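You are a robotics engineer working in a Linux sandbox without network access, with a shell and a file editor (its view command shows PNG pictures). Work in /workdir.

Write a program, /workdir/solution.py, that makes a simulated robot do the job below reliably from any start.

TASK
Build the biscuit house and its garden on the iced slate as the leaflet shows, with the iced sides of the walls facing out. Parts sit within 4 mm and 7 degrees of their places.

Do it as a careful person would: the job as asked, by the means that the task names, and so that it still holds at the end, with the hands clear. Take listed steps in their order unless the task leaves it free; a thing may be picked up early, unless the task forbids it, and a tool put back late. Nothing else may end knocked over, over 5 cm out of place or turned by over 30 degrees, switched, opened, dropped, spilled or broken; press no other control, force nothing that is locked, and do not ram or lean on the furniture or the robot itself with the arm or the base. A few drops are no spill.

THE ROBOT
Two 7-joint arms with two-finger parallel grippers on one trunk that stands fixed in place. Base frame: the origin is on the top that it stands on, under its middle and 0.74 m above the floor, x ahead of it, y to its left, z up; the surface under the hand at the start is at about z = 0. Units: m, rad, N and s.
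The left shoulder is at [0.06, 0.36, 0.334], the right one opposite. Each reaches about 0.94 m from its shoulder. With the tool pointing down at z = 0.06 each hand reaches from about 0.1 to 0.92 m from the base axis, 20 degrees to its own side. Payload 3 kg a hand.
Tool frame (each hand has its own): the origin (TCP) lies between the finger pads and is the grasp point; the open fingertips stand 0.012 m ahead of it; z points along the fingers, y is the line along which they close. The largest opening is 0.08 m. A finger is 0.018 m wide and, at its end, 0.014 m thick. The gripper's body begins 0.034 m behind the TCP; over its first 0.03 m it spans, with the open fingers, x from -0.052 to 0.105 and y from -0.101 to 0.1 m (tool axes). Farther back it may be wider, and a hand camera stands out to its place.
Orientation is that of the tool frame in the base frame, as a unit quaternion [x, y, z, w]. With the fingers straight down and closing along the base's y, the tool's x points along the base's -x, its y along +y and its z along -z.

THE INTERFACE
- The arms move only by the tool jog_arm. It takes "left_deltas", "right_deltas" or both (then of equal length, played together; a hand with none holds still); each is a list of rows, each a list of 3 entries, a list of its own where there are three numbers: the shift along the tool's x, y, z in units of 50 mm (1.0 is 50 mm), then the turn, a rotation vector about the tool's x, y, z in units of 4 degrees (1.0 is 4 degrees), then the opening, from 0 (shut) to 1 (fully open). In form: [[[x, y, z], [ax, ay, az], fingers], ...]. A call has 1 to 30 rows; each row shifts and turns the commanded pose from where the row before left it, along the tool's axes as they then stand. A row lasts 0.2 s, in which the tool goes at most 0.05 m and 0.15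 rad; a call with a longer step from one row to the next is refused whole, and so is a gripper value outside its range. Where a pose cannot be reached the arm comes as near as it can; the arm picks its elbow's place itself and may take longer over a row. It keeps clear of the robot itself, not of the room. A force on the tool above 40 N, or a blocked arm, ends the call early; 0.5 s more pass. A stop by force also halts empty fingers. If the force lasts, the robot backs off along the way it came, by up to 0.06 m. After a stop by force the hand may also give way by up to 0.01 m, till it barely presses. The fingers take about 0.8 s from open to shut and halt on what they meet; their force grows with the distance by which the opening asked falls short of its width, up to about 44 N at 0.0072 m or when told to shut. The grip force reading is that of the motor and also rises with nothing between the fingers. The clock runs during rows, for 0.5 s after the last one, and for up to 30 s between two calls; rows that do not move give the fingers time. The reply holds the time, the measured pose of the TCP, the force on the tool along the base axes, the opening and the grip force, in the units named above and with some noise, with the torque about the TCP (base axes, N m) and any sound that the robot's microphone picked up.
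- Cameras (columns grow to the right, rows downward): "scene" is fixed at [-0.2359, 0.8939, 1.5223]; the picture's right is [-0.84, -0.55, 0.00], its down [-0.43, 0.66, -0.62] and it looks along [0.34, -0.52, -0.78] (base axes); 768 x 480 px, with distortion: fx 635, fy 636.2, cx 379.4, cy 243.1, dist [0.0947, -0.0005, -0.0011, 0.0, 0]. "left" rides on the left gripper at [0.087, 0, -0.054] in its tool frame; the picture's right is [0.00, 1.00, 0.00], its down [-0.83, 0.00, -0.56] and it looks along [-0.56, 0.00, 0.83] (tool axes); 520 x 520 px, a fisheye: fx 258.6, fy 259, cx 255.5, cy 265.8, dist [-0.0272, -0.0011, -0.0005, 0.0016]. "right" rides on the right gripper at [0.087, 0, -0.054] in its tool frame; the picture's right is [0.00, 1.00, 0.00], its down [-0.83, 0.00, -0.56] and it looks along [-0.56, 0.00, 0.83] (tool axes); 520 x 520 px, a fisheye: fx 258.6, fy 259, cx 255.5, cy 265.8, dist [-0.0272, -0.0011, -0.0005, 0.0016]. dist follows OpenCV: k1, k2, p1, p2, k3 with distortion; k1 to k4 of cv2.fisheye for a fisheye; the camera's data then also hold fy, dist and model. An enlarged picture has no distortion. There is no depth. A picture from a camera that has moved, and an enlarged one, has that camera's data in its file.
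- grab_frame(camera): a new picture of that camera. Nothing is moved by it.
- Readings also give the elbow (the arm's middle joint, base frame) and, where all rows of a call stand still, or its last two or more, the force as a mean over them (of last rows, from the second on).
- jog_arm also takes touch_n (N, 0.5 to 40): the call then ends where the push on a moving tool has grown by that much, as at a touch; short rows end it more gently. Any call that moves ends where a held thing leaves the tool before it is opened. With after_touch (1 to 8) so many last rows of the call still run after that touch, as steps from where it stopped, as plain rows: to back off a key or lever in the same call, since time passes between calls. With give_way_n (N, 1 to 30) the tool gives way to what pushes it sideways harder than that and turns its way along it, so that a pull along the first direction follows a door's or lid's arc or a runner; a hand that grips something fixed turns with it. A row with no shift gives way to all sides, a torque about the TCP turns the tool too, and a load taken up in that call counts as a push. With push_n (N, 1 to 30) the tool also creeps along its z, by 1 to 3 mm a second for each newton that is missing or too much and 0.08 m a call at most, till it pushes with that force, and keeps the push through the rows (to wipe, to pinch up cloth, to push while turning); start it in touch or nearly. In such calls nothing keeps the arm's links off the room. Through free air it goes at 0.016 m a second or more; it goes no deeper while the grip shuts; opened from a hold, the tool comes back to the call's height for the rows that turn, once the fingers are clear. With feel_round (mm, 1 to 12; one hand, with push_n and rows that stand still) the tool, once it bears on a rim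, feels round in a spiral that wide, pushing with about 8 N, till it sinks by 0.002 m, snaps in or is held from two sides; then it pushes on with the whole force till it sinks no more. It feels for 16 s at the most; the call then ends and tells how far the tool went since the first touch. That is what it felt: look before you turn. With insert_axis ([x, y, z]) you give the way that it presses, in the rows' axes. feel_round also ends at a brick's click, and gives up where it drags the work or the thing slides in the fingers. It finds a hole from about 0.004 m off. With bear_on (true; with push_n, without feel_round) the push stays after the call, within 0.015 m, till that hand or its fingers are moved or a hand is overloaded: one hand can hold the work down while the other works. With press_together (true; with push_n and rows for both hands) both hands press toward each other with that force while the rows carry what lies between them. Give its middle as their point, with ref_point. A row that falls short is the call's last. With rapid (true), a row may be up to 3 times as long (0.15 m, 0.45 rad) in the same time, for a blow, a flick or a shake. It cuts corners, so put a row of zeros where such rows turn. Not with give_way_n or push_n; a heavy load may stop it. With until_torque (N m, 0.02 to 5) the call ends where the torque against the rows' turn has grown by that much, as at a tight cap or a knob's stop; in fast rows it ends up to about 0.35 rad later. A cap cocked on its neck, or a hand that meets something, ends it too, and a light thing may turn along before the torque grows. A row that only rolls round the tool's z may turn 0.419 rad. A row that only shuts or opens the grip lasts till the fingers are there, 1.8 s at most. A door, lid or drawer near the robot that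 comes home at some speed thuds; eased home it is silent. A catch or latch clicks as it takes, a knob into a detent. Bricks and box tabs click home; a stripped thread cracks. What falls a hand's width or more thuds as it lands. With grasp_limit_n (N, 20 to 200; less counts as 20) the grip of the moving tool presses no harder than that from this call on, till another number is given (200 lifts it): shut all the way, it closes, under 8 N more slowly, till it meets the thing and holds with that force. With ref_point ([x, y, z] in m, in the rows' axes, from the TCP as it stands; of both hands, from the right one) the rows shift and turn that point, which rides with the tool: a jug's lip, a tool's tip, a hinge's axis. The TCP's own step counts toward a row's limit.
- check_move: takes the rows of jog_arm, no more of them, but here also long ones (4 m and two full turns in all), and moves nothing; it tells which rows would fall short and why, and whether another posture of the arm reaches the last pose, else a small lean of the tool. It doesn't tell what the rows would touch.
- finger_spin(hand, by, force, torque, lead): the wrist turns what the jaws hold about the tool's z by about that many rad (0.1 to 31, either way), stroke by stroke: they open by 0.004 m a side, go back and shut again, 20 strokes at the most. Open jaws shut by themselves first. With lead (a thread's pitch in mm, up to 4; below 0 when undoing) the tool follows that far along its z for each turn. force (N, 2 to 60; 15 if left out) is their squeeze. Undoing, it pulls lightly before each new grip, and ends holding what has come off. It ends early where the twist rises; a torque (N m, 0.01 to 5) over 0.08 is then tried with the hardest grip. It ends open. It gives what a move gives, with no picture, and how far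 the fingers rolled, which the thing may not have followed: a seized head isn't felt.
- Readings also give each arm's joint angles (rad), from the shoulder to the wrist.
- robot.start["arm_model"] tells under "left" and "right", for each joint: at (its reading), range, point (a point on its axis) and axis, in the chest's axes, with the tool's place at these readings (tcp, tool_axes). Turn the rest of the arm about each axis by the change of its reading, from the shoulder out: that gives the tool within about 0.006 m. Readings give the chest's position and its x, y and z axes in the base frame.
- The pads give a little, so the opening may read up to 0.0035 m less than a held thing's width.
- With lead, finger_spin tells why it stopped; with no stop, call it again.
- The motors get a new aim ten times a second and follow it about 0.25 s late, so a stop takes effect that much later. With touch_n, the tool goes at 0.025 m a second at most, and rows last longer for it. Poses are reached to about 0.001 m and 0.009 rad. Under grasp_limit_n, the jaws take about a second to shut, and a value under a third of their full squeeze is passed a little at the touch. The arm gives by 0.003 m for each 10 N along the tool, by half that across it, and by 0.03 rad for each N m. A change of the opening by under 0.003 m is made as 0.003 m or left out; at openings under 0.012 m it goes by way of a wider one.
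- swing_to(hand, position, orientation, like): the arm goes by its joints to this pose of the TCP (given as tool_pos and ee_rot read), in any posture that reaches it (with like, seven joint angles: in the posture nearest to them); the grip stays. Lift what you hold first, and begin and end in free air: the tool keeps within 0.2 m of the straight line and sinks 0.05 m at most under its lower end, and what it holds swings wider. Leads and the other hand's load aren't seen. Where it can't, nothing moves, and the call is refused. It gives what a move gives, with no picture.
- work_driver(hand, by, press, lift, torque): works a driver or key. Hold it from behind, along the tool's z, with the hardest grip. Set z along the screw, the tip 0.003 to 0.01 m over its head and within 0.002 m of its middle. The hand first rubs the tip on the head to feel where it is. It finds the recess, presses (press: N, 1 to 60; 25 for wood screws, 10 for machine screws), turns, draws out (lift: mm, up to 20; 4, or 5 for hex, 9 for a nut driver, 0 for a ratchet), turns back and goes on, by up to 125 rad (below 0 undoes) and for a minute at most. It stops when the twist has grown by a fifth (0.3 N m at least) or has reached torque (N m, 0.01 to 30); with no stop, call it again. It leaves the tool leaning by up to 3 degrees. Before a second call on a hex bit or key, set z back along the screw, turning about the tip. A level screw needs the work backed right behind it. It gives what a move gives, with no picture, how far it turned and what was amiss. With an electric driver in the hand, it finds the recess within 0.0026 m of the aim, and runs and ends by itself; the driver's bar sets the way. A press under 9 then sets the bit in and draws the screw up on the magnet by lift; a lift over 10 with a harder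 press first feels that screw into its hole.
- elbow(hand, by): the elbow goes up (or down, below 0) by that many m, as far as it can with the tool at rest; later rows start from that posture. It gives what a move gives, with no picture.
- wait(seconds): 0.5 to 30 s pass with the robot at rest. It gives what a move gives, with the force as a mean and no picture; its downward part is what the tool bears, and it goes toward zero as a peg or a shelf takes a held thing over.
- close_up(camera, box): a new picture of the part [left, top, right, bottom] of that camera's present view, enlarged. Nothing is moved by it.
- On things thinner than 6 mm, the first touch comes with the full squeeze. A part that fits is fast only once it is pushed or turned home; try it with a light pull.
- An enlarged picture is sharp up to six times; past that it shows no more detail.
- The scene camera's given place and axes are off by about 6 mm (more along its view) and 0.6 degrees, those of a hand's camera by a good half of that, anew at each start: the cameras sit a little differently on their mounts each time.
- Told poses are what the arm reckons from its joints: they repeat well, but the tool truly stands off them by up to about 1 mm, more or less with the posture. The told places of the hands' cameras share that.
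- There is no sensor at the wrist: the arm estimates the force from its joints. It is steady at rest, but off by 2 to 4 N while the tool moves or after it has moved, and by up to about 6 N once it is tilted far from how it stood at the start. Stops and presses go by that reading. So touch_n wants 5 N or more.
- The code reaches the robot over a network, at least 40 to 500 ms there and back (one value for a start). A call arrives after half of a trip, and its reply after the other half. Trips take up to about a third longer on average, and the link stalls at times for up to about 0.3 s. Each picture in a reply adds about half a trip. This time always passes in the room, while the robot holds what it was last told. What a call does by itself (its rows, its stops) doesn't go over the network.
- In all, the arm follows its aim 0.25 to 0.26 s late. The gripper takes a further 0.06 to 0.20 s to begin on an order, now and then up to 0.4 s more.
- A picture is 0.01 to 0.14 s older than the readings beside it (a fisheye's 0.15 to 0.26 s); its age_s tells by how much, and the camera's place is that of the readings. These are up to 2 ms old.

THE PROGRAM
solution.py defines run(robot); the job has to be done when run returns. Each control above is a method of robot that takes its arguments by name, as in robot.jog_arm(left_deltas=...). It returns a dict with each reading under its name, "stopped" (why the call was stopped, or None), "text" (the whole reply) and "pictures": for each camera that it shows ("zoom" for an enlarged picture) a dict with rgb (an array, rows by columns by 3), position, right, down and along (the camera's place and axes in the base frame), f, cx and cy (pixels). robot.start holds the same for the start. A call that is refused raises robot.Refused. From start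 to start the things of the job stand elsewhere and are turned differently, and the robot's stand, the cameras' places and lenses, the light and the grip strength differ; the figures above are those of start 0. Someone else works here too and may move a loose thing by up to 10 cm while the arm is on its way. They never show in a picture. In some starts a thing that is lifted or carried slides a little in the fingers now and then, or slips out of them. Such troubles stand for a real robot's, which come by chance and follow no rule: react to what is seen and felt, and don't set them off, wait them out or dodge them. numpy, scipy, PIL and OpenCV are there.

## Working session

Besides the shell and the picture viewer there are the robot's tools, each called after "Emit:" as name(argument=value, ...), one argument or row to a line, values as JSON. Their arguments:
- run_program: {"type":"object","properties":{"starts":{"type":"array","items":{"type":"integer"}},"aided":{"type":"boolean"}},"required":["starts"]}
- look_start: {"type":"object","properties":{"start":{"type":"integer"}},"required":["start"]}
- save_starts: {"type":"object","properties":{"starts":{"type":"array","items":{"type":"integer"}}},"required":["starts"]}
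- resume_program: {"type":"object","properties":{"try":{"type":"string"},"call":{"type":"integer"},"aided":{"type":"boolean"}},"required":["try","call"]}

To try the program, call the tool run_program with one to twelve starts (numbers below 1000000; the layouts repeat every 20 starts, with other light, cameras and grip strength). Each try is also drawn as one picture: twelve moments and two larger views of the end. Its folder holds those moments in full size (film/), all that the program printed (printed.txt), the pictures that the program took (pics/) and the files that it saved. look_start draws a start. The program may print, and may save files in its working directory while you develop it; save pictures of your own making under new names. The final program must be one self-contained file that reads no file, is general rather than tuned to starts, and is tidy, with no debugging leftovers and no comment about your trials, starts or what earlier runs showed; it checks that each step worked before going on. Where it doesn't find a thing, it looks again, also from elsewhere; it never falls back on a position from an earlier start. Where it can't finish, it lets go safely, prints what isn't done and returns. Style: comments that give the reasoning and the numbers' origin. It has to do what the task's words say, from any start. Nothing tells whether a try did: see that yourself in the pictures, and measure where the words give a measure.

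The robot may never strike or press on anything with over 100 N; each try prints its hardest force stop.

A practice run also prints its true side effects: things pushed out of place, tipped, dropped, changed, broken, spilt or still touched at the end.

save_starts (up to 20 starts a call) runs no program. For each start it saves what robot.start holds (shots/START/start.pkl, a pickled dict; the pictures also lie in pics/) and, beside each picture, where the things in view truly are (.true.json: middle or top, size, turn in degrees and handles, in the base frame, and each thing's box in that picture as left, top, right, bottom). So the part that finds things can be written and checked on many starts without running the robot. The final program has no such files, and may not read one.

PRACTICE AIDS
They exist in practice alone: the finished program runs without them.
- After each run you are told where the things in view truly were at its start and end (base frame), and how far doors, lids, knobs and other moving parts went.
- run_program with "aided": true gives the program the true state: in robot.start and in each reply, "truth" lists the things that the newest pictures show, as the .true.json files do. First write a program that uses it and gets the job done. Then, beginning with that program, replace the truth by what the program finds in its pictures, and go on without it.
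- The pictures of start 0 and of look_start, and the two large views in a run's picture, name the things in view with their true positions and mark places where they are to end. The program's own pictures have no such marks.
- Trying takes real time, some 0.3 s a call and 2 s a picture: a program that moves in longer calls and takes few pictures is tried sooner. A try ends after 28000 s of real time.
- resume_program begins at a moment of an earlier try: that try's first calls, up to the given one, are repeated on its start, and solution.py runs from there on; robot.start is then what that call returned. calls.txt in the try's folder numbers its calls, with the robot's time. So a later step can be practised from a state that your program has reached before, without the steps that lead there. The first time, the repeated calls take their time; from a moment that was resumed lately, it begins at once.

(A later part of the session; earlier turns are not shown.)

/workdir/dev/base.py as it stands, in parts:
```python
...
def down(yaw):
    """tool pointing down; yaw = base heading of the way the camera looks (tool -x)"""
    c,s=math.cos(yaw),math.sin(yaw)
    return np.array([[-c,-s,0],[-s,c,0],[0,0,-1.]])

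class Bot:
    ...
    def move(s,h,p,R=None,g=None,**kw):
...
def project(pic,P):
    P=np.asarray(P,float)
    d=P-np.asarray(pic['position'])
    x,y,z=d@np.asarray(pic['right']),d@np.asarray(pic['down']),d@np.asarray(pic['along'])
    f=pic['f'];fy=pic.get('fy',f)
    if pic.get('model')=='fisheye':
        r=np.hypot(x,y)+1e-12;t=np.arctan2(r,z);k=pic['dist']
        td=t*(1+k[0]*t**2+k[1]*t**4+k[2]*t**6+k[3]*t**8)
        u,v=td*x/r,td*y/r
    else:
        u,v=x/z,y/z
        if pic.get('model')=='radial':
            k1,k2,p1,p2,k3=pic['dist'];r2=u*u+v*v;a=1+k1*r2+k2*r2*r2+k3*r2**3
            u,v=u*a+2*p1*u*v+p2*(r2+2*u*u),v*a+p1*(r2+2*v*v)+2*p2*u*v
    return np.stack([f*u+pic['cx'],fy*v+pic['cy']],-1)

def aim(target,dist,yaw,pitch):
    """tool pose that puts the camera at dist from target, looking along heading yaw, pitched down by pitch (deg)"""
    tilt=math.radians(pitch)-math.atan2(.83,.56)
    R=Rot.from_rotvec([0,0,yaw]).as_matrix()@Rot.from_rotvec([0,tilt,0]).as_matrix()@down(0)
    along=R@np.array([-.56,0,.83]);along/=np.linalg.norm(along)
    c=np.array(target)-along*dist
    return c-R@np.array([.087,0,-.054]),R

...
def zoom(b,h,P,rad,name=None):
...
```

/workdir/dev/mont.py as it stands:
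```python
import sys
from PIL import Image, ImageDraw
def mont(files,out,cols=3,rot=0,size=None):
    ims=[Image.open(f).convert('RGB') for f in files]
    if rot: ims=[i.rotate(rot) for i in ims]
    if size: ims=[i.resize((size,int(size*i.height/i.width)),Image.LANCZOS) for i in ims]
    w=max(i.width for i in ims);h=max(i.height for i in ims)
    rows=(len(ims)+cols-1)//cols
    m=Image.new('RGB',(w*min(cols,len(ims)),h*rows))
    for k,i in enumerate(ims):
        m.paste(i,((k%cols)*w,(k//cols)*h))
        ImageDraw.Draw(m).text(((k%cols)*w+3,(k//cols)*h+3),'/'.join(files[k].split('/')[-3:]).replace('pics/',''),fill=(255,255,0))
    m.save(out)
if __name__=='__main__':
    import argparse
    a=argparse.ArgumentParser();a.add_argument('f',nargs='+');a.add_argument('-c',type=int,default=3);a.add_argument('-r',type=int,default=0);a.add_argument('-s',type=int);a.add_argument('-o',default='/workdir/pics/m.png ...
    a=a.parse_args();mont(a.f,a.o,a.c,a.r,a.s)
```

Emit:
run_program(
  starts=[0],
)

```text
start 0: the program ran to its end; ended at 3 s after 16 calls; force stops 0; side effects: none; picture: runs/005_start0/film.png
truly, at the start (base frame, m): iced slate middle [0.339, -0.046, 0.014], turned -84.0 degrees; door gable middle [0.395, 0.302, 0.054], turned -90.0 degrees; biscuit wall middle [0.395, 0.173, 0.036], turned -90.0 degrees; biscuit roof middle [0.42, -0.265, 0.031], turned -90.0 degrees; biscuit fence middle [0.325, 0.338, 0.026], turned -90.0 degrees; round window gable middle [0.46, 0.302, 0.054], turned -90.0 degrees; biscuit wall middle [0.46, 0.173, 0.036], turned -90.0 degrees; biscuit roof middle [0.42, -0.36, 0.031], turned -90.0 degrees; biscuit fence middle [0.325, 0.258, 0.026], turned -90.0 degrees; wafer roll middle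 [0.259, 0.295, 0.024], turned 0.0 degrees; sugar snowman middle [0.264, 0.192, 0.034], turned 148.0 degrees; chocolate stick middle [0.46, -0.445, 0.046], turned -90.0 degrees; large star biscuit middle [0.28, -0.26, 0.016], turned -90.0 degrees; medium star biscuit middle [0.28, -0.393, 0.016], turned -90.0 degrees; small star biscuit middle [0.28, -0.332, 0.016], turned -90.0 degrees; tiny star biscuit middle [0.211, -0.532, 0.006], turned -131.0 degrees
truly, at the end (base frame, m): iced slate middle [0.339, -0.046, 0.014], turned -84.0 degrees; door gable middle [0.395, 0.302, 0.054], turned -90.0 degrees; biscuit wall middle [0.395, 0.173, 0.036], turned -90.0 degrees; biscuit roof middle [0.42, -0.265, 0.031], turned -90.0 degrees; biscuit fence middle [0.325, 0.338, 0.026], turned -90.0 degrees; round window gable middle [0.46, 0.302, 0.054], turned -90.0 degrees; biscuit wall middle [0.46, 0.173, 0.036], turned -90.0 degrees; biscuit roof middle [0.42, -0.36, 0.031], turned -90.0 degrees; biscuit fence middle [0.325, 0.258, 0.026], turned -90.0 degrees; wafer roll middle [0.259, 0.295, 0.024], turned 0.0 degrees; sugar snowman middle [0.264, 0.192, 0.034], turned 148.0 degrees; chocolate stick middle [0.46, -0.445, 0.046], turned -90.0 degrees; large star biscuit middle [0.28, -0.26, 0.016], turned -90.0 degrees; medium star biscuit middle [0.28, -0.393, 0.016], turned -90.0 degrees; small star biscuit middle [0.28, -0.332, 0.016], turned -90.0 degrees; tiny star biscuit middle [0.211, -0.532, 0.006], turned -131.0 degrees
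houlder); short by 0.047 m and 0.0 rad; another posture of the arm reaches the last pose)  0.51
R 0.23 -0.393 0 right hand would fall short: row 2, 3 (row 2: the arm would meet the robot's body; short by 0.094 m and 0.0 rad; no clear posture reaches the last pose from here; it does with the tool turned by [0.0, 0.524, 0.0] rad about the base axes)  0.44
R 0.23 -0.393 90 right hand would fall short: row 2, 3 (row 2: the arm would meet the robot's body; short by 0.104 m and 0.0 rad; no clear posture reaches the last pose from here; it does with the tool turned by [0.0, 0.524, 0.0] rad about the base axes)  0.51
R 0.23 -0.393 -90 right hand would fall short: row 2, 3 (row 2: the arm would meet the robot's body; short by 0.094 m and 0.0 rad; no clear posture reaches the last pose from here; it does with the tool turned by [0.0, 0.524, 0.0] rad about the base axes)  0.61
R 0.183 -0.427 0 right hand would fall short: row 2, 3 (row 2: joint 4 at its end (1 is at the shoulder); short by 0.131 m and 0.0 rad; no clear posture reaches the last pose from here; it does with the tool turned by [0.367, 0.367, 0.0] rad about the base axes)  0.45
R 0.183 -0.427 90 right hand would fall short: row 2, 3 (row 2: joint 2, 4 at its end (1 is at the shoulder); short by 0.125 m and 0.0 rad; no clear posture reaches the last pose from here)  0.45
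R 0.183 -0.427 -90 right hand would fall short: row 2, 3 (row 2: joint 4 at its end (1 is at the shoulder); short by 0.131 m and 0.0 rad; no clear posture reaches the last pose from here)  0.48
L 0.259 0.395 90 left hand would fall short: row 2, 3 (row 2: joint 4, 7 at its end (1 is at the shoulder); short by 0.079 m and 0.0 rad; another posture of the arm reaches the last pose)  0.41
L 0.259 0.395 -90 left hand would fall short: row 2, 3 (row 2: the arm would meet the robot's body; short by 0.074 m and 0.0 rad; another posture of the arm reaches the last pose)  0.41
L 0.209 0.295 90 left hand would fall short: row 2, 3 (row 2: the arm would meet the robot's body; short by 0.105 m and 0.0 rad; no clear posture reaches the last pose from here)  0.54
L 0.209 0.295 -90 left hand would fall short: row 2, 3 (row 2: the arm would meet the robot's body; short by 0.112 m and 0.0 rad; no clear posture reaches the last pose from here)  0.45
yaw- right hand would fall short: row 8, 9, 10 (row 8: the arm would meet the robot's body; short by 0.0 m and 0.384 rad; another posture of the arm reaches the last pose)  0.65
yaw+ every row is in reach  0.28
```

```bash
cd /workdir; cut -c1-900 $(ls -d runs/* | tail -1)/printed.txt
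```

```text
keys every row is in reach ['stopped', 'every row is in reach', 'pictures'] 0.16
R 0.28 -0.35 0 right hand would fall short: row 2, 3 (row 2: joint 4 at its end (1 is at the shoulder); short by 0.047 m and 0.0 rad; another posture of the arm reaches the last pose)  0.33
R 0.28 -0.35 90 right hand would fall short: row 2, 3 (row 2: the arm would meet the robot's body; short by 0.055 m and 0.0 rad; another posture of the arm reaches the last pose)  0.39
R 0.28 -0.35 -90 right hand would fall short: row 2, 3 (row 2: joint 4 at its end (1 is at the shoulder); short by 0.047 m and 0.0 rad; another posture of the arm reaches the last pose)  0.51
R 0.23 -0.393 0 right hand would fall short: row 2, 3 (row 2: the arm would meet the robot's body; short by 0.094 m and 0.0 rad; no clear posture reaches the last pose from here; it does with the tool turned by [0.0, 0.524, 0.0] rad about the base axes)  0.44
R 0.23 -0.393 90 right hand would fall short: row 2, 3 (row 2: the arm would meet the robot's body; short by 0.104 m and 0.0 rad; no clear posture reaches the last pose from here; it does with the tool turned by [0.0, 0.524, 0.0] rad about the base axes)  0.51
R 0.23 -0.393 -90 right hand would fall short: row 2, 3 (row 2: the arm would meet the robot's body; short by 0.094 m and 0.0 rad; no clear posture reaches the last pose from here; it does with the tool turned by [0.0, 0.524, 0.0] rad about the base axes)  0.61
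R 0.183 -0.427 0 right hand would fall short: row 2, 3 (row 2: joint 4 at its end (1 is at the shoulder); short by 0.131 m and 0.0 rad; no clear posture reaches the last pose from here; it does with the tool turned by [0.367, 0.367, 0.0] rad about the base axes)  0.45
R 0.183 -0.427 90 right hand would fall short: row 2, 3 (row 2: joint 2, 4 at its end (1 is at the shoulder); short by 0.125 m and 0.0 rad; no clear posture reaches the last pose from here)  0.45
R 0.183 -0.427 -90 right hand would fall short: row 2, 3 (row 2: joint 4 at its end (1 is at the shoulder); short by 0.131 m and 0.0 rad; no clear posture reaches the last pose from here)  0.48
L 0.259 0.395 90 left hand would fall short: row 2, 3 (row 2: joint 4, 7 at its end (1 is at the shoulder); short by 0.079 m and 0.0 rad; another posture of the arm reaches the last pose)  0.41
L 0.259 0.395 -90 left hand would fall short: row 2, 3 (row 2: the arm would meet the robot's body; short by 0.074 m and 0.0 rad; another posture of the arm reaches the last pose)  0.41
L 0.209 0.295 90 left hand would fall short: row 2, 3 (row 2: the arm would meet the robot's body; short by 0.105 m and 0.0 rad; no clear posture reaches the last pose from here)  0.54
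L 0.209 0.295 -90 left hand would fall short: row 2, 3 (row 2: the arm would meet the robot's body; short by 0.112 m and 0.0 rad; no clear posture reaches the last pose from here)  0.45
yaw- right hand would fall short: row 8, 9, 10 (row 8: the arm would meet the robot's body; short by 0.0 m and 0.384 rad; another posture of the arm reaches the last pose)  0.65
yaw+ every row is in reach  0.28
```

```bash
cd /workdir; cat > dev/kin.py <<'EOF'
import numpy as np, math
from scipy.spatial.transform import Rotation as Rot
def _rz(a):
    c,s=np.cos(a),np.sin(a);o=np.zeros(np.shape(a)+(3,3));o[...,0,0]=o[...,1,1]=c;o[...,0,1]=-s;o[...,1,0]=s;o[...,2,2]=1;return o
def _ry(a):
    c,s=np.cos(a),np.sin(a);o=np.zeros(np.shape(a)+(3,3));o[...,0,0]=o[...,2,2]=c;o[...,0,2]=s;o[...,2,0]=-s;o[...,1,1]=1;return o
LO=np.array([-2.862,-1.728,-2.862,0.105,-2.862,-0.576,-3.648]);HI=np.array([2.862,1.728,2.862,3.037,2.862,3.124,2.077])
SG={'left':np.array([-1,1,-1,1,-1,1,-1.]),'right':np.ones(7)}
SH={'left':np.array([.06,.36,.334]),'right':np.array([.06,-.36,.334])}
UP=np.array([.0825,0,.316]);FO=np.array([-.0825,0,.384]);WR=np.array([-.088,0,.207])
def fk(h,q):
    q=np.asarray(q)*SG[h]
    R3=_rz(q[...,0])@_ry(q[...,1])@_rz(q[...,2]);R4=R3@_ry(q[...,3]);R6=R4@_rz(q[...,4])@_ry(q[...,5])
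    E=SH[h]+R3@UP;W=E+R4@FO
    return W+R6@WR,R6@_rz(q[...,6]),E,W
def ik(h,p,R,n=120):
    q7=np.linspace(LO[6],HI[6],n)*SG[h][6]
    R6=R@_rz(-q7);W=p-R6@WR-SH[h]
    a0=math.atan2(UP[0],UP[2])-math.atan2(FO[0],FO[2])
    c=((W*W).sum(1)-UP@UP-FO@FO)/(2*np.linalg.norm(UP)*np.linalg.norm(FO))
    ok=np.abs(c)<1;q7,R6,W,c=q7[ok],R6[ok],W[ok],c[ok]
    q4=np.arccos(c)+a0
    v4=-(UP@_ry(q4)+FO);v6=-np.einsum('ni,nij->nj',W,R6)
    s=-v6[:,1]/v4[:,0];ok=np.abs(s)<1
    q7,R6,q4,v4,v6,s=q7[ok],R6[ok],q4[ok],v4[ok],v6[ok],s[ok];out=[]
    for q5 in(np.arcsin(s),np.pi-np.arcsin(s)):
        q5=(q5+np.pi)%(2*np.pi)-np.pi
        q6=np.arctan2(v4[:,0]*np.cos(q5),v4[:,2])-np.arctan2(v6[:,0],v6[:,2]);q6=(q6+1.5)%(2*np.pi)-1.5
        R3=R6@_ry(-q6)@_rz(-q5)@_ry(-q4)
        for g in(1,-1):
            out.append(np.stack([np.arctan2(g*R3[:,1,2],g*R3[:,0,2]),g*np.arccos(np.clip(R3[:,2,2],-1,1)),np.arctan2(g*R3[:,2,1],-g*R3[:,2,0]),q4,q5,q6,q7],1))
    Q=np.concatenate(out)*SG[h]
    return Q[((Q>=LO)&(Q<=HI)).all(1)]
EOF
python3 - <<'EOF'
import sys;sys.path.insert(0,'dev')
from kin import *;from base import down
import pickle
np.set_printoptions(precision=3,suppress=True,linewidth=150)
st=pickle.load(open('shots/0/start.pkl','rb'))
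for h in SH:
    p,R,E,W=fk(h,st[h+'_joint angles']);print(p,st[h+'_tool_pos'],E,st[h+'_elbow'])
    Q=ik(h,p,R);pp,RR,_,_=fk(h,Q);print(len(Q),np.abs(pp-p).max(),np.abs(RR-R).max())
for x,y in[(0.28,-0.35),(0.23,-0.393),(0.183,-0.427)]:
  for lean in(0,15,30):
    d=np.array([x-.06,y+.36,0]);d/=np.linalg.norm(d)
    R=Rot.from_rotvec(np.cross([0,0,1],d)*math.radians(lean)).as_matrix()@down(0)
    Q=ik('right',np.array([x,y,.015]),R,400)
    if len(Q)==0:print(x,y,lean,'none');continue
    m=np.minimum(Q-LO,HI-Q).min(1);i=m.argmax();print(x,y,lean,len(Q),m[i].round(2),Q[i],fk('right',Q[i])[2:])
EOF
cat > dev/e4.py <<'EOF'
def run(robot):
    b=Bot(robot)
    b.move('left',[0.5,0.3,0.35])
    T=np.array([0.339,-0.046,0.014])
    def loc(x,y,z=0.014):
        a=math.radians(-84);return T+[x*math.cos(a)-y*math.sin(a),x*math.sin(a)+y*math.cos(a),z-0.014]
    b.move('right',[0.4,-0.15,0.25])
    for i,(yaw,pitch) in enumerate([(-60,70),(6,85),(6,50),(50,60),(96,50),(141,60),(186,50),(186,85)]):
        p,R=aim(T,0.27,math.radians(yaw),pitch)
        r=b.move('right',p,R);b.last=robot.wait(seconds=0.5)
        print(r['right_joint angles'],r['text'].split('clock')[0])
        if np.linalg.norm(np.array(r['right_tool_pos'])-p)>0.004:return
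        zoom(b,'right',T,0.15,f's{i}_all')
        if pitch!=60:
            zoom(b,'right',loc(-0.042,0.028),0.08,f's{i}_house')
            zoom(b,'right',loc(0.088,-0.01),0.075,f's{i}_tree')
            zoom(b,'right',loc(-0.042,-0.08),0.08,f's{i}_fence')
    b.move('right',[0.35,-0.05,0.2],down(1.5))
    b.move('right',[0.35,-0.05,0.15],down(0.5))
    for i in range(6):b.move('right',b.p['right']+[0,0,-0.005])
    for d in([.0005,0,0],[.0005,0,0],[.0005,0,0],[-.001,0,0],[0,.0005,0],[0,.0005,0],[0,-.001,0],[0,0,0],[0,0,0]):
        r=b.move('right',b.p['right']+d);print(r['right_ft_force'])
    for g in(1,.5,.1):
        b.move('right',b.p['right'],g=g);b.last=robot.wait(seconds=0.5)
        print(b.last['right_finger_gap'])
        zoom(b,'right',b.p['right'],0.06,f'fing{g}')
EOF
cat dev/base.py dev/e4.py > solution.py
```

```text
[0.621 0.053 0.276] [0.6205, 0.0527, 0.2754] [0.22  0.281 0.607] [0.2199, 0.2811, 0.6069]
53 6.661338147750939e-16 7.292343812137503e-16
[ 0.455 -0.442  0.308] [0.4549, -0.4419, 0.3076] [ 0.011 -0.347  0.657] [0.011, -0.347, 0.6571]
76 3.3306690738754696e-16 4.996003610813204e-16
0.28 -0.35 0 355 0.3 [ 0.161  0.358  0.094  2.735  2.562 -0.06  -2.314] (array([ 0.244, -0.322,  0.601]), array([ 0.34 , -0.285,  0.222]))
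0.28 -0.35 15 351 0.17 [-0.228  0.554  0.374  2.52   2.682 -0.402 -2.572] (array([ 0.292, -0.383,  0.562]), array([ 0.405, -0.3  ,  0.195]))
0.28 -0.35 30 242 0.29 [-1.706  1.351  1.19   2.744 -1.406  1.53   0.958] (array([ 0.094, -0.683,  0.373]), array([ 0.34 , -0.417,  0.221]))
0.23 -0.393 0 230 0.18 [ 0.098  0.318 -0.052  2.857  2.677  0.037 -2.629] (array([ 0.237, -0.347,  0.608]), array([ 0.307, -0.35 ,  0.222]))
0.23 -0.393 15 265 0.27 [-0.451  0.501  0.402  2.678  2.589 -0.303 -2.658] (array([ 0.271, -0.426,  0.575]), array([ 0.358, -0.362,  0.197]))
0.23 -0.393 30 247 0.16 [ 1.739  1.422 -1.143  2.873  1.525  1.631 -1.108] (array([ 0.081, -0.034,  0.347]), array([ 0.299, -0.335,  0.221]))
0.183 -0.427 0 165 0.1 [-0.114  0.299 -0.127  2.939  2.765  0.102 -3.002] (array([ 0.229, -0.39 ,  0.612]), array([ 0.27 , -0.415,  0.222]))
0.183 -0.427 15 275 0.26 [-0.678  0.464  0.352  2.775  2.594 -0.22  -2.931] (array([ 0.242, -0.47 ,  0.582]), array([ 0.314, -0.433,  0.198]))
0.183 -0.427 30 180 0.08 [-0.758  0.663  0.325  2.566  2.778 -0.499 -3.218] (array([ 0.264, -0.517,  0.535]), array([ 0.352, -0.478,  0.154]))
```

Emit:
run_program(
  starts=[0],
)

```text
start 0: the program ran to its end; ended at 63 s after 70 calls; force stops 0; side effects: none; picture: runs/006_start0/film.png
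truly, at the start (base frame, m): iced slate middle [0.339, -0.046, 0.014], turned -84.0 degrees; door gable middle [0.395, 0.302, 0.054], turned -90.0 degrees; biscuit wall middle [0.395, 0.173, 0.036], turned -90.0 degrees; biscuit roof middle [0.42, -0.265, 0.031], turned -90.0 degrees; biscuit fence middle [0.325, 0.338, 0.026], turned -90.0 degrees; round window gable middle [0.46, 0.302, 0.054], turned -90.0 degrees; biscuit wall middle [0.46, 0.173, 0.036], turned -90.0 degrees; biscuit roof middle [0.42, -0.36, 0.031], turned -90.0 degrees; biscuit fence middle [0.325, 0.258, 0.026], turned -90.0 degrees; wafer roll middle [0.259, 0.295, 0.024], turned 0.0 degrees; sugar snowman middle [0.264, 0.192, 0.034], turned 148.0 degrees; chocolate stick middle [0.46, -0.445, 0.046], turned -90.0 degrees; large star biscuit middle [0.28, -0.26, 0.016], turned -90.0 degrees; medium star biscuit middle [0.28, -0.393, 0.016], turned -90.0 degrees; small star biscuit middle [0.28, -0.332, 0.016], turned -90.0 degrees; tiny star biscuit middle [0.211, -0.532, 0.006], turned -131.0 degrees
truly, at the end (base frame, m): iced slate middle [0.339, -0.046, 0.014], turned -84.0 degrees; door gable middle [0.395, 0.302, 0.054], turned -90.0 degrees; biscuit wall middle [0.395, 0.173, 0.036], turned -90.0 degrees; biscuit roof middle [0.42, -0.265, 0.031], turned -90.0 degrees; biscuit fence middle [0.325, 0.338, 0.026], turned -90.0 degrees; round window gable middle [0.46, 0.302, 0.054], turned -90.0 degrees; biscuit wall middle [0.46, 0.173, 0.036], turned -90.0 degrees; biscuit roof middle [0.42, -0.36, 0.031], turned -90.0 degrees; biscuit fence middle [0.325, 0.258, 0.026], turned -90.0 degrees; wafer roll middle [0.259, 0.295, 0.024], turned 0.0 degrees; sugar snowman middle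 [0.264, 0.192, 0.034], turned 148.0 degrees; chocolate stick middle [0.46, -0.445, 0.046], turned -90.0 degrees; large star biscuit middle [0.28, -0.26, 0.016], turned -90.0 degrees; medium star biscuit middle [0.28, -0.393, 0.016], turned -90.0 degrees; small star biscuit middle [0.28, -0.332, 0.016], turned -90.0 degrees; tiny star biscuit middle [0.211, -0.532, 0.006], turned -131.0 degrees
55.3
zoom s7_house [140, 162, 292, 315] 3.00 times; it has an f, cx and cy of its own 774.8
zoom s7_tree [269, 206, 405, 342] 3.17 times; it has an f, cx and cy of its own 819.4
zoom s7_fence [147, 266, 289, 408] 3.01 times; it has an f, cx and cy of its own 777.1
move right [ 0.35 -0.05  0.2 ] err [0.4 0.3 0.3] rot [-0.08  0.08  0.08] None 40.0 []
move right [ 0.35 -0.05  0.15] err [0.9 0.3 0.1] rot [-0.08 -0.14  0.06] None 42.3 []
move right [ 0.35  -0.05   0.145] err [0.8 0.5 0.6] rot [-0.08 -0.14  0.17] None 43.1 []
move right [ 0.35 -0.05  0.14] err [0.8 0.7 0.7] rot [-0.08 -0.14  0.17] None 44.0 []
move right [ 0.35  -0.05   0.135] err [0.8 0.9 0.5] rot [-0.08 -0.14  0.17] None 44.9 []
move right [ 0.35 -0.05  0.13] err [0.3 0.2 0.7] rot [-0.08 -0.14  0.17] None 45.7 []
move right [ 0.35  -0.05   0.125] err [0.5 0.5 0.4] rot [-0.08 -0.14  0.17] None 46.6 []
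move right [ 0.35 -0.05  0.12] err [0.6 0.7 0.9] rot [-0.08 -0.14  0.17] None 47.5 []
move right [ 0.3505 -0.05    0.12  ] err [0.1 0.6 0.9] rot [-0.08 -0.14  0.17] None 48.3 []
[-0.7, 0.3, 0.1]
move right [ 0.351 -0.05   0.12 ] err [1.1 0.4 0.8] rot [-0.08 -0.14  0.17] None 49.2 []
[-0.2, 0.4, -0.1]
move right [ 0.3515 -0.05    0.12  ] err [-0.1  0.6  0.8] rot [-0.08 -0.14  0.17] None 50.0 []
[-0.5, 0.5, 0.1]
move right [ 0.3505 -0.05    0.12  ] err [0.9 0.6 0.8] rot [-0.08 -0.14  0.17] None 50.9 []
[-0.5, 0.3, 0.3]
move right [ 0.3505 -0.0495  0.12  ] err [0.9 0.2 0.8] rot [-0.08 -0.14  0.17] None 51.8 []
[-0.3, 0.2, 0.1]
move right [ 0.3505 -0.049   0.12  ] err [0.4 0.6 1. ] rot [-0.08 -0.14  0.17] None 52.7 []
[-0.5, 0.2, -0.2]
move right [ 0.3505 -0.05    0.12  ] err [ 0.  -0.1  0.8] rot [-0.08 -0.14  0.17] None 53.5 []
[-0.6, 0.0, -0.1]
move right [ 0.3505 -0.05    0.12  ] err [0.  0.  0.8] rot [-0.08 -0.14  0.17] None 54.4 []
[-1.0, -0.3, -0.1]
move right [ 0.3505 -0.05    0.12  ] err [0.  0.  0.8] rot [-0.08 -0.14  0.17] None 55.2 []
[-0.6, 0.1, -0.2]
move right [ 0.3505 -0.05    0.12  ] err [0.  0.  0.8] rot [-0.08 -0.14  0.17] None 56.1 []
0.08
zoom fing1 [107, 219, 410, 520] 0.47 times; it has an f, cx and cy of its own 121.2
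move right [ 0.3505 -0.05    0.12  ] err [0.  0.  0.8] rot [-0.08 -0.14  0.17] None 58.8 []
0.04
zoom fing0.5 [107, 219, 410, 520] 0.47 times; it has an f, cx and cy of its own 121.2
move right [ 0.3505 -0.05    0.12  ] err [0.  0.  0.8] rot [-0.08 -0.14  0.17] None 61.5 []
0.008
zoom fing0.1 [107, 219, 410, 520] 0.47 times; it has an f, cx and cy of its own 121.2
```

```bash
cd /workdir; grep -v ^zoom $(ls -d runs/* | tail -1)/printed.txt | cut -c1-300
```

```text
move left [0.5  0.3  0.35] err [ 1.1 -0.8  0.2] rot [0. 0. 0.] None 2.8 []
move right [ 0.4  -0.15  0.25] err [-0.3 -0.1 -0.1] rot [-0.11  0.    0.  ] None 5.0 []
move right [ 0.3285 -0.0278  0.1943] err [ 0.2  0.4 -0.2] rot [-0.19  0.17 -0.18] None 7.3 []
[0.145, -0.182, 0.721, 2.641, 0.604, 0.649, 1.424] 
move right [ 0.3652 -0.0432  0.1936] err [ 0.6 -0.3  0.1] rot [ 0.16 -0.01  0.11] None 12.0 []
[0.105, 0.145, 0.599, 2.274, 0.218, 1.18, 0.48] 
move right [ 0.2581 -0.0545  0.1762] err [ 0.5 -0.1  0.4] rot [ 0.15 -0.09 -0.02] None 15.9 []
[0.283, -0.391, 0.846, 2.857, 0.41, 0.527, 0.641] 
move right [ 0.3056 -0.0858  0.1879] err [0.2 0.2 0.7] rot [-0.18  0.08  0.31] None 20.0 []
[0.321, -0.293, 0.557, 2.752, 0.227, 0.728, -0.202] 
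move right [ 0.3475 -0.1269  0.1762] err [0.1 0.4 0.9] rot [ 0.02 -0.15  0.08] None 23.4 []
[0.447, -0.269, 0.25, 2.84, 0.305, 0.522, -1.25] 
move right [ 0.3794 -0.0787  0.1879] err [0.8 0.5 0.4] rot [0.11 0.08 0.06] None 27.4 []
[0.463, -0.122, 0.281, 2.634, -0.059, 0.614, -1.674] 
move right [ 0.4199 -0.0375  0.1762] err [0.5 0.1 0.1] rot [-0.13 -0.03  0.21] None 30.6 []
[0.468, 0.098, 0.248, 2.381, 0.051, 0.754, -2.573] 
move right [ 0.3128 -0.0488  0.1936] err [0.  0.3 0. ] rot [-0.01 -0.23  0.04] None 34.6 []
[0.316, -0.312, 0.602, 2.857, -0.803, 0.269, -1.567] 
move right [ 0.35 -0.05  0.2 ] err [0.4 0.3 0.3] rot [-0.08  0.08  0.08] None 40.0 []
move right [ 0.35 -0.05  0.15] err [0.9 0.3 0.1] rot [-0.08 -0.14  0.06] None 42.3 []
move right [ 0.35  -0.05   0.145] err [0.8 0.5 0.6] rot [-0.08 -0.14  0.17] None 43.1 []
move right [ 0.35 -0.05  0.14] err [0.8 0.7 0.7] rot [-0.08 -0.14  0.17] None 44.0 []
move right [ 0.35  -0.05   0.135] err [0.8 0.9 0.5] rot [-0.08 -0.14  0.17] None 44.9 []
move right [ 0.35 -0.05  0.13] err [0.3 0.2 0.7] rot [-0.08 -0.14  0.17] None 45.7 []
move right [ 0.35  -0.05   0.125] err [0.5 0.5 0.4] rot [-0.08 -0.14  0.17] None 46.6 []
move right [ 0.35 -0.05  0.12] err [0.6 0.7 0.9] rot [-0.08 -0.14  0.17] None 47.5 []
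move right [ 0.3505 -0.05    0.12  ] err [0.1 0.6 0.9] rot [-0.08 -0.14  0.17] None 48.3 []
[-0.7, 0.3, 0.1]
move right [ 0.351 -0.05   0.12 ] err [1.1 0.4 0.8] rot [-0.08 -0.14  0.17] None 49.2 []
[-0.2, 0.4, -0.1]
move right [ 0.3515 -0.05    0.12  ] err [-0.1  0.6  0.8] rot [-0.08 -0.14  0.17] None 50.0 []
[-0.5, 0.5, 0.1]
move right [ 0.3505 -0.05    0.12  ] err [0.9 0.6 0.8] rot [-0.08 -0.14  0.17] None 50.9 []
[-0.5, 0.3, 0.3]
move right [ 0.3505 -0.0495  0.12  ] err [0.9 0.2 0.8] rot [-0.08 -0.14  0.17] None 51.8 []
[-0.3, 0.2, 0.1]
move right [ 0.3505 -0.049   0.12  ] err [0.4 0.6 1. ] rot [-0.08 -0.14  0.17] None 52.7 []
[-0.5, 0.2, -0.2]
move right [ 0.3505 -0.05    0.12  ] err [ 0.  -0.1  0.8] rot [-0.08 -0.14  0.17] None 53.5 []
[-0.6, 0.0, -0.1]
move right [ 0.3505 -0.05    0.12  ] err [0.  0.  0.8] rot [-0.08 -0.14  0.17] None 54.4 []
[-1.0, -0.3, -0.1]
move right [ 0.3505 -0.05    0.12  ] err [0.  0.  0.8] rot [-0.08 -0.14  0.17] None 55.2 []
[-0.6, 0.1, -0.2]
move right [ 0.3505 -0.05    0.12  ] err [0.  0.  0.8] rot [-0.08 -0.14  0.17] None 56.1 []
0.08
move right [ 0.3505 -0.05    0.12  ] err [0.  0.  0.8] rot [-0.08 -0.14  0.17] None 58.8 []
0.04
move right [ 0.3505 -0.05    0.12  ] err [0.  0.  0.8] rot [-0.08 -0.14  0.17] None 61.5 []
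0.008
```

```bash
cd /workdir/runs/006_start0; python3 /workdir/dev/mont.py s1_all.png s1_house.png s1_tree.png s2_fence.png s2_tree.png s6_house.png -r 180 -c 3
```

```text
(no output)
```

View /workdir/pics/m.png

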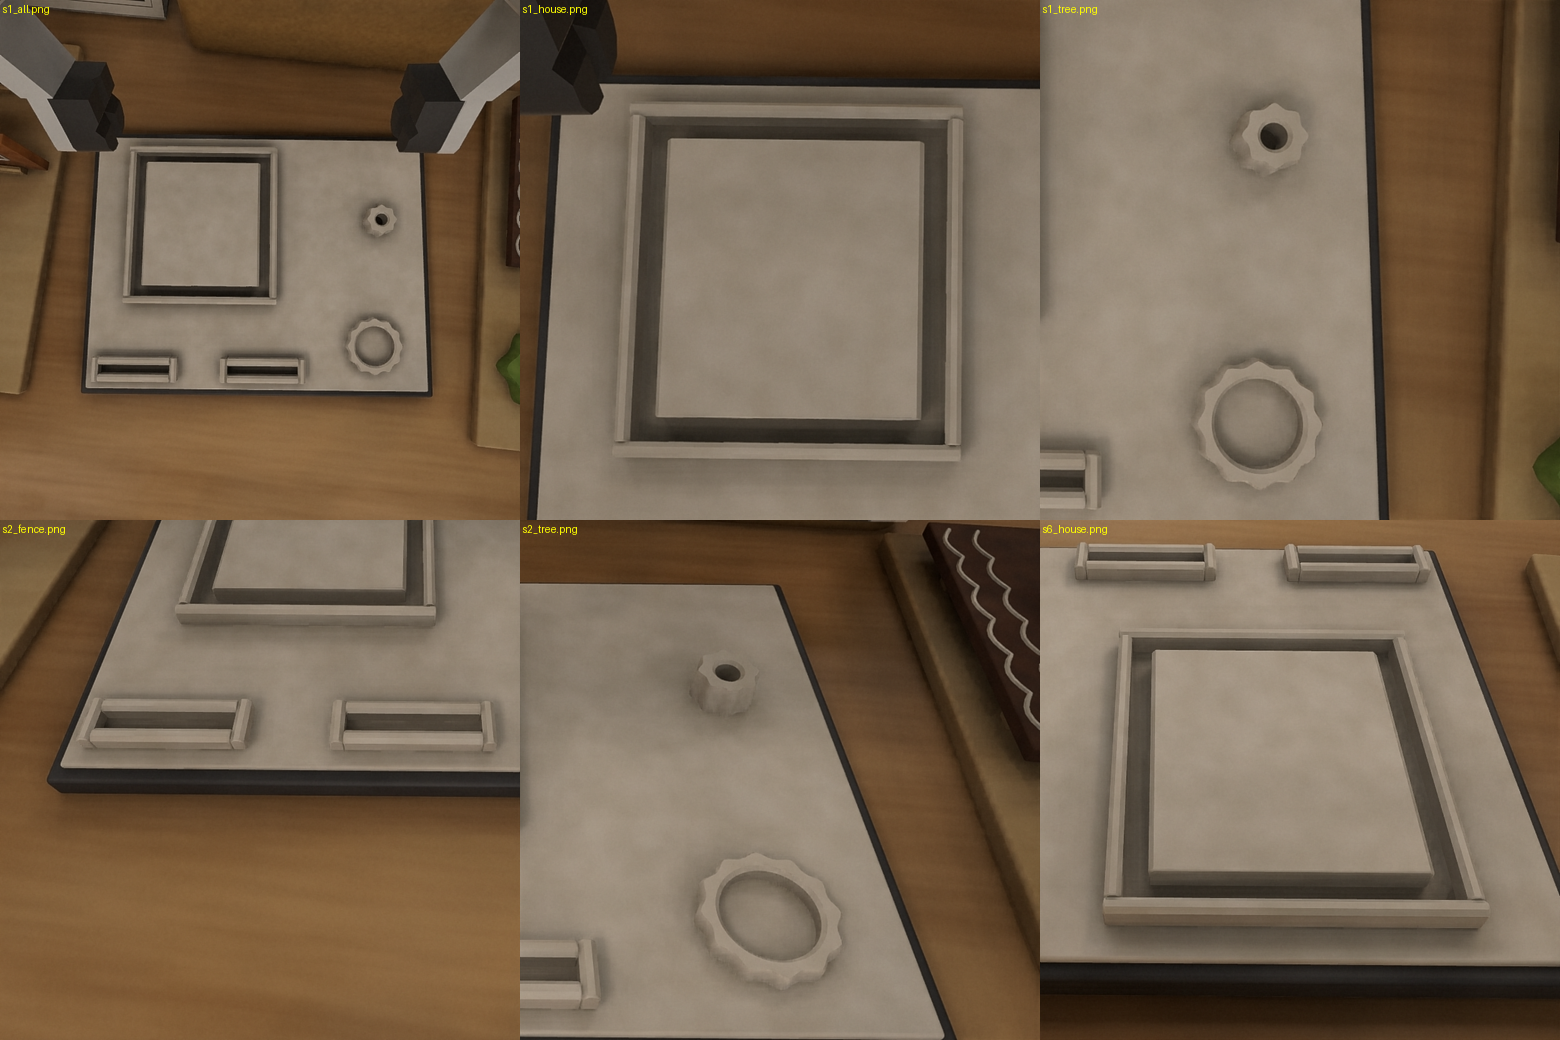

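```bash
cd /workdir; cat > dev/vis.py <<'EOF'
import numpy as np, cv2, math, pickle, json, glob
from scipy.spatial.transform import Rotation as Rot
from scipy.optimize import least_squares
np.set_printoptions(precision=4,suppress=True,linewidth=160)
class View:
    def __init__(s,pic,cal=None):
        s.pic=pic;s.rgb=pic['rgb'];s.f=pic['f'];s.fy=pic.get('fy',s.f);s.c=np.array([pic['cx'],pic['cy']])
        s.model=pic.get('model');s.k=pic.get('dist')
        A=np.array([pic['right'],pic['down'],pic['along']],float).T;u,_,v=np.linalg.svd(A)
        s.R0=u@v;s.p0=np.array(pic['position'],float);s.setcal(np.zeros(6) if cal is None else cal)
    def setcal(s,c):
        s.p=s.p0+s.R0@c[:3];s.R=s.R0@Rot.from_rotvec(c[3:]).as_matrix()
    def proj(s,P):
        d=(np.asarray(P)-s.p)@s.R;x,y,z=d[...,0],d[...,1],d[...,2]
        if s.model=='fisheye':
            r=np.hypot(x,y)+1e-12;t=np.arctan2(r,z);k=s.k;t2=t*t
            a=t*(1+t2*(k[0]+t2*(k[1]+t2*(k[2]+t2*k[3]))))/r;u,v=a*x,a*y
        else:
            z=np.maximum(z,1e-4);u,v=x/z,y/z
            if s.model=='radial':
                k1,k2,p1,p2,k3=s.k;r2=u*u+v*v;a=1+k1*r2+k2*r2*r2+k3*r2**3
                u,v=u*a+2*p1*u*v+p2*(r2+2*u*u),v*a+p1*(r2+2*v*v)+2*p2*u*v
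        return np.stack([s.f*u,s.fy*v],-1)+s.c
    def ray(s,uv):
        m=(np.asarray(uv,float)-s.c)/[s.f,s.fy]
        if s.model=='fisheye':
            td=np.linalg.norm(m,axis=-1,keepdims=True)+1e-12;t=td.copy();k=s.k
            for _ in range(8):t2=t*t;t=td/(1+t2*(k[0]+t2*(k[1]+t2*(k[2]+t2*k[3]))))
            d=np.concatenate([m/td*np.sin(t),np.cos(t)],-1)
        else:
            if s.model=='radial':
                m0=m.copy()
                for _ in range(8):r2=(m*m).sum(-1,keepdims=True);m=m0/(1+s.k[0]*r2+s.k[1]*r2*r2)
            d=np.concatenate([m,np.ones_like(m[...,:1])],-1);d/=np.linalg.norm(d,axis=-1,keepdims=True)
        return d@s.R.T
    def hit(s,uv,P,n=(0,0,1)):
        d=s.ray(uv);n=np.asarray(n,float);return s.p+d*(((np.asarray(P)-s.p)@n)/(d@n))[...,None]
    def rect(s,O,U,V,ur,vr,res):
        """picture of plane O+uU+vV ; columns u up, rows v down"""
        u=np.arange(ur[0],ur[1]+res/2,res);v=np.arange(vr[1],vr[0]-res/2,-res)
        P=np.asarray(O)+u[None,:,None]*np.asarray(U)+v[:,None,None]*np.asarray(V)
        m=s.proj(P).astype(np.float32)
        return cv2.remap(s.rgb,m[...,0],m[...,1],cv2.INTER_CUBIC)
def load(f,cal=None):
    if f.endswith('.pkl'):return View(pickle.load(open(f,'rb')),cal)
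    p=json.load(open(f.replace('.png','.json')));p['rgb']=cv2.imread(f)[...,::-1].copy();return View(p,cal)
def grid(im,ur,vr,res,step,lab=2):
    im=im.copy()
    for k in range(int(math.ceil(ur[0]/step)),int(ur[1]/step)+1):
        x=int(round((k*step-ur[0])/res));im[::3,min(x,im.shape[1]-1)]=(0,255,255)
        if k%lab==0:cv2.putText(im,'%g'%round(k*step*1000,1),(x+1,10),0,.35,(255,255,0),1)
    for k in range(int(math.ceil(vr[0]/step)),int(vr[1]/step)+1):
        y=int(round((vr[1]-k*step)/res));im[min(y,im.shape[0]-1),::3]=(0,255,255)
        if k%lab==0:cv2.putText(im,'%g'%round(k*step*1000,1),(1,y-1),0,.35,(255,255,0),1)
    return im
def save(ims,cols=None,f='/workdir/pics/m.png'):
    cols=cols or len(ims);h=max(i.shape[0] for i in ims);w=max(i.shape[1] for i in ims)
    m=np.zeros((h*((len(ims)+cols-1)//cols),w*cols,3),np.uint8)
    for k,i in enumerate(ims):m[k//cols*h:k//cols*h+i.shape[0],k%cols*w:k%cols*w+i.shape[1]]=i
    cv2.imwrite(f,m[...,::-1])
def sample(img,pts):
    sh=pts.shape[:-1];p=pts.reshape(len(pts),-1,2).astype(np.float32)
    return cv2.remap(img,p[...,0],p[...,1],cv2.INTER_LINEAR,borderMode=cv2.BORDER_REPLICATE).reshape(sh+img.shape[2:])
def edge_search(v,P,T,N,rng,pol=1,chan=None):
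    """P points,T tangents,N in-plane direction toward 'outside'; pol=+1: brighter inside"""
    uv=v.proj(P);t=v.proj(P+1e-4*T)-uv;t/=np.linalg.norm(t,axis=1,keepdims=True)+1e-12
    n=np.stack([t[:,1],-t[:,0]],1);n*=np.sign(((v.proj(P+1e-4*N)-uv)*n).sum(1))[:,None]
    s=np.arange(-rng-2,rng+2.01,.5)
    pts=uv[:,None,None]+s[None,:,None,None]*n[:,None,None]+np.arange(-2,3)[None,None,:,None]*t[:,None,None]
    img=v.rgb.astype(np.float32)@np.float32(chan if chan is not None else[.33,.34,.33])
    pr=sample(img,pts).mean(2);g=(pr[:,:-2]-pr[:,2:]);g=np.abs(g) if pol is None else g*np.reshape(pol,(-1,1));s=s[1:-1]
    g=cv2.GaussianBlur(g.astype(np.float32),(5,1),1.)
    i=g[:,1:-1].argmax(1)+1;r=np.arange(len(i));a,b,c=g[r,i-1],g[r,i],g[r,i+1]
    off=s[i]+.5*np.clip(.5*(a-c)/np.minimum(a-2*b+c,-1e-6),-1,1)
    h,w=v.rgb.shape[:2];ok=(uv>rng+3).all(1)&(uv[:,0]<w-rng-4)&(uv[:,1]<h-rng-4)&(b>1.5)&(b>=a)&(b>=c)
    return uv+off[:,None]*n,n,ok,b
EOF
cat > dev/t1.py <<'EOF'
import sys;sys.path.insert(0,'/workdir/dev')
from vis import *
a=math.radians(-84);U=np.array([math.cos(a),math.sin(a),0]);V=np.array([-math.sin(a),math.cos(a),0])
ims=[]
for n in(1,7):
    v=load(f'/workdir/runs/006_start0/s{n}_all.pkl')
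    ur,vr=(-.14,.14),(-.11,.11)
    ims.append(grid(v.rect([.339,-.046,.014],U,V,ur,vr,.0004),ur,vr,.0004,.02,1))
save(ims)
EOF
python3 dev/t1.py
```

```text
(no output)
```

View /workdir/pics/m.png

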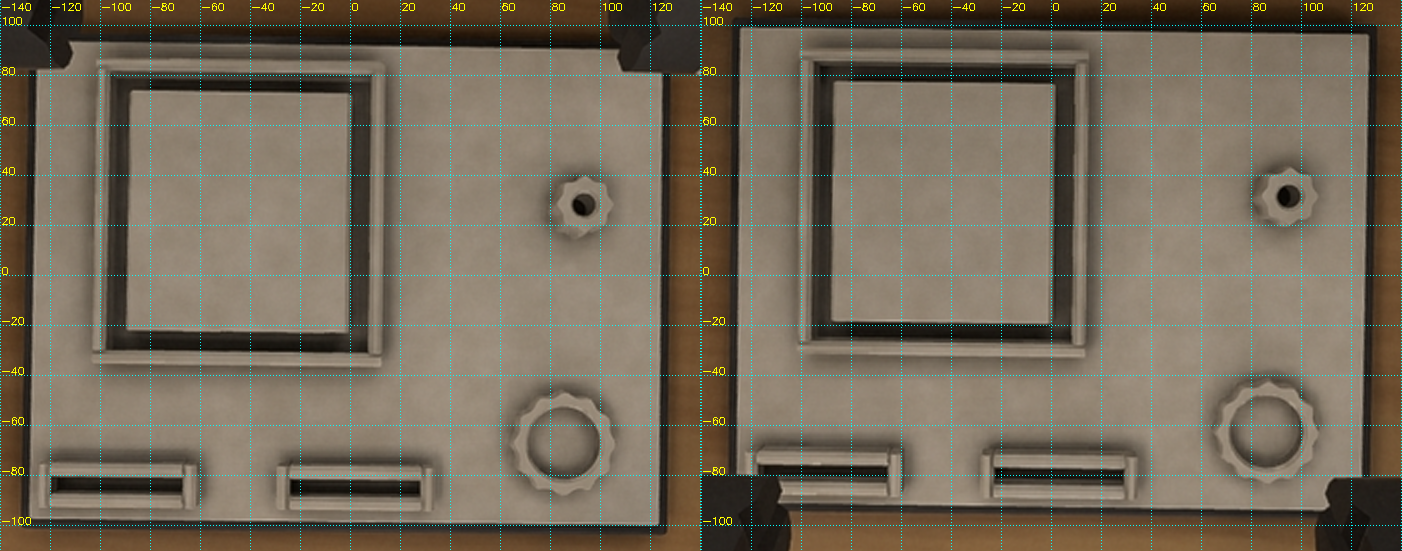

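```bash
cd /workdir; cat > dev/t2.py <<'EOF'
import sys;sys.path.insert(0,'/workdir/dev')
from vis import *
fs=sorted(glob.glob('/workdir/runs/006_start0/s*.pkl'));vs=[load(f) for f in fs]
G=dict(x=.339,y=-.046,yaw=math.radians(-84.5),ax=.126,ay=.096,zi=.011,zs=.010,px=-.044,py=.027,pax=.043,pay=.047,zp=.018,sx=.092,sy=.03,sr=.0045,sz=.028,rx=.085,ry=-.065,rr=.0145,rz=.016)
K=list(G)
def pose(g):
    return Rot.from_rotvec([0,0,g['yaw']]).as_matrix(),np.array([g['x'],g['y'],0])
def model(g,cam):
    E=[]
    def rect(cx,cy,ax,ay,zfar,znear,n,tag):
        for d,(a,b) in(((1,0),(ax,ay)),((-1,0),(ax,ay)),((0,1),(ay,ax)),((0,-1),(ay,ax))):
            N=np.array([*d,0.]);T=np.array([-d[1],d[0],0.]);c=np.array([cx,cy,0])+N*a
            z=znear if (cam-c)@N>0 else zfar
            s=np.linspace(-.9,.9,n)[:,None]*b
            E.append((c+s*T+[0,0,z],np.tile(T,(n,1)),np.tile(N,(n,1)),np.full(n,1),np.full(n,tag)))
    rect(0,0,g['ax'],g['ay'],g['zi'],g['zs'],40,0)
    rect(g['px'],g['py'],g['pax'],g['pay'],g['zp'],g['zp'],20,1)
    for k,tag in(('s',2),('r',3)):
        a=np.linspace(0,2*np.pi,24,endpoint=False);N=np.stack([np.cos(a),np.sin(a),0*a],1);T=np.stack([-np.sin(a),np.cos(a),0*a],1)
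        E.append(([g[k+'x'],g[k+'y'],g[k+'z']]+g[k+'r']*N,T,N,np.full(24,-1),np.full(24,tag)))
    return [np.concatenate(x) for x in zip(*E)]
x=np.r_[np.zeros(6),[G[k] for k in K]]
for it,rng in enumerate([12,8,5,3,3,2,2]):
    g=dict(zip(K,x[6:]));R,t=pose(g);obs=[]
    for v,f in zip(vs,fs):
        if it<2 and 'all' not in f:continue
        v.setcal(x[:6]);cam=(v.p-t)@R;P,T,N,pol,tag=model(g,cam)
        uv,n,ok,st=edge_search(v,P@R.T+t,T@R.T,N@R.T,rng,pol)
        if it<2:ok&=tag<2
        obs.append((v,cam,uv,n,ok,tag))
    def res(x):
        g=dict(zip(K,x[6:]));R,t=pose(g);o=[]
        for v,cam,uv,n,ok,tag in obs:
            v.setcal(x[:6]);o.append(((v.proj(model(g,cam)[0]@R.T+t)-uv)*n).sum(1)[ok]*.27/v.f*1000)
        return np.concatenate(o+[(x-x0)*20])
    x0=x.copy();s=least_squares(res,x,loss='cauchy',f_scale=.3 if it>1 else 1,x_scale=1e-3);x=s.x
    print(it,np.median(np.abs(s.fun)),x[:3]*1000,np.degrees(x[3:6]))
print({k:round(v*1000,2) for k,v in zip(K,x[6:])},np.degrees(x[8]))
np.save('/workdir/dev/cal6.npy',x)
g=dict(zip(K,x[6:]));R,t=pose(g)
for (v,cam,uv,n,ok,tag),f in zip(obs,fs):
    v.setcal(x[:6]);P=model(g,cam)[0]
    def r2(d):
        Rr=Rot.from_rotvec([0,0,d[3]]).as_matrix()@R
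        return ((v.proj(P@Rr.T+t+d[:3])-uv)*n).sum(1)[ok]*.27/v.f*1000
    if 'all' in f:
        s=least_squares(r2,np.zeros(4),loss='cauchy',f_scale=.2,x_scale=1e-3);print(f[-12:],s.x[:3]*1000,np.degrees(s.x[3]).round(3),np.median(np.abs(s.fun)).round(3))
EOF
python3 dev/t2.py
```

```text
0 0.09803006895425784 [  1.0418   0.3545 -26.8746] [-0.5474 -0.3048 -0.0514]
1 0.08987395529415568 [  1.0681   0.3709 -31.5176] [-0.5483 -0.312  -0.0373]
2 0.11260551797968424 [  0.9751   0.2392 -28.0482] [-0.5548 -0.3143  0.0063]
3 0.10769057026195343 [  1.0394   0.2395 -27.5086] [-0.554  -0.3247  0.0069]
4 0.10873562740719592 [  1.027    0.2403 -27.0213] [-0.5534 -0.3225  0.0056]
5 0.10567890278545106 [  1.0258   0.227  -27.0003] [-0.555  -0.3222  0.0043]
6 0.1055333762691272 [  1.0342   0.2274 -26.8198] [-0.5547 -0.3237  0.005 ]
{'x': np.float64(338.55), 'y': np.float64(-45.42), 'yaw': np.float64(-1479.16), 'ax': np.float64(137.27), 'ay': np.float64(104.33), 'zi': np.float64(15.8), 'zs': np.float64(13.97), 'px': np.float64(-45.86), 'py': np.float64(28.59), 'pax': np.float64(46.67), 'pay': np.float64(50.57), 'zp': np.float64(26.94), 'sx': np.float64(87.38), 'sy': np.float64(27.67), 'sr': np.float64(2.75), 'sz': np.float64(29.36), 'rx': np.float64(86.08), 'ry': np.float64(-64.03), 'rr': np.float64(15.6), 'rz': np.float64(18.26)} -84.74989000092535
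0/s0_all.pkl [-0.0623 -0.0102 -0.1869] 0.01 0.068
0/s1_all.pkl [-0.1045  0.0056  0.0382] 0.024 0.033
0/s2_all.pkl [ 0.0003 -0.0869 -0.0143] -0.044 0.071
0/s3_all.pkl [ 0.0308 -0.2856  0.0438] -0.036 0.07
0/s4_all.pkl [ 0.1117 -0.0828  0.128 ] -0.041 0.061
0/s5_all.pkl [0.2214 0.077  0.2165] -0.022 0.07
0/s6_all.pkl [-0.1039  0.0542  0.0088] 0.002 0.063
0/s7_all.pkl [ 0.0179  0.0728 -0.2345] 0.012 0.052
```

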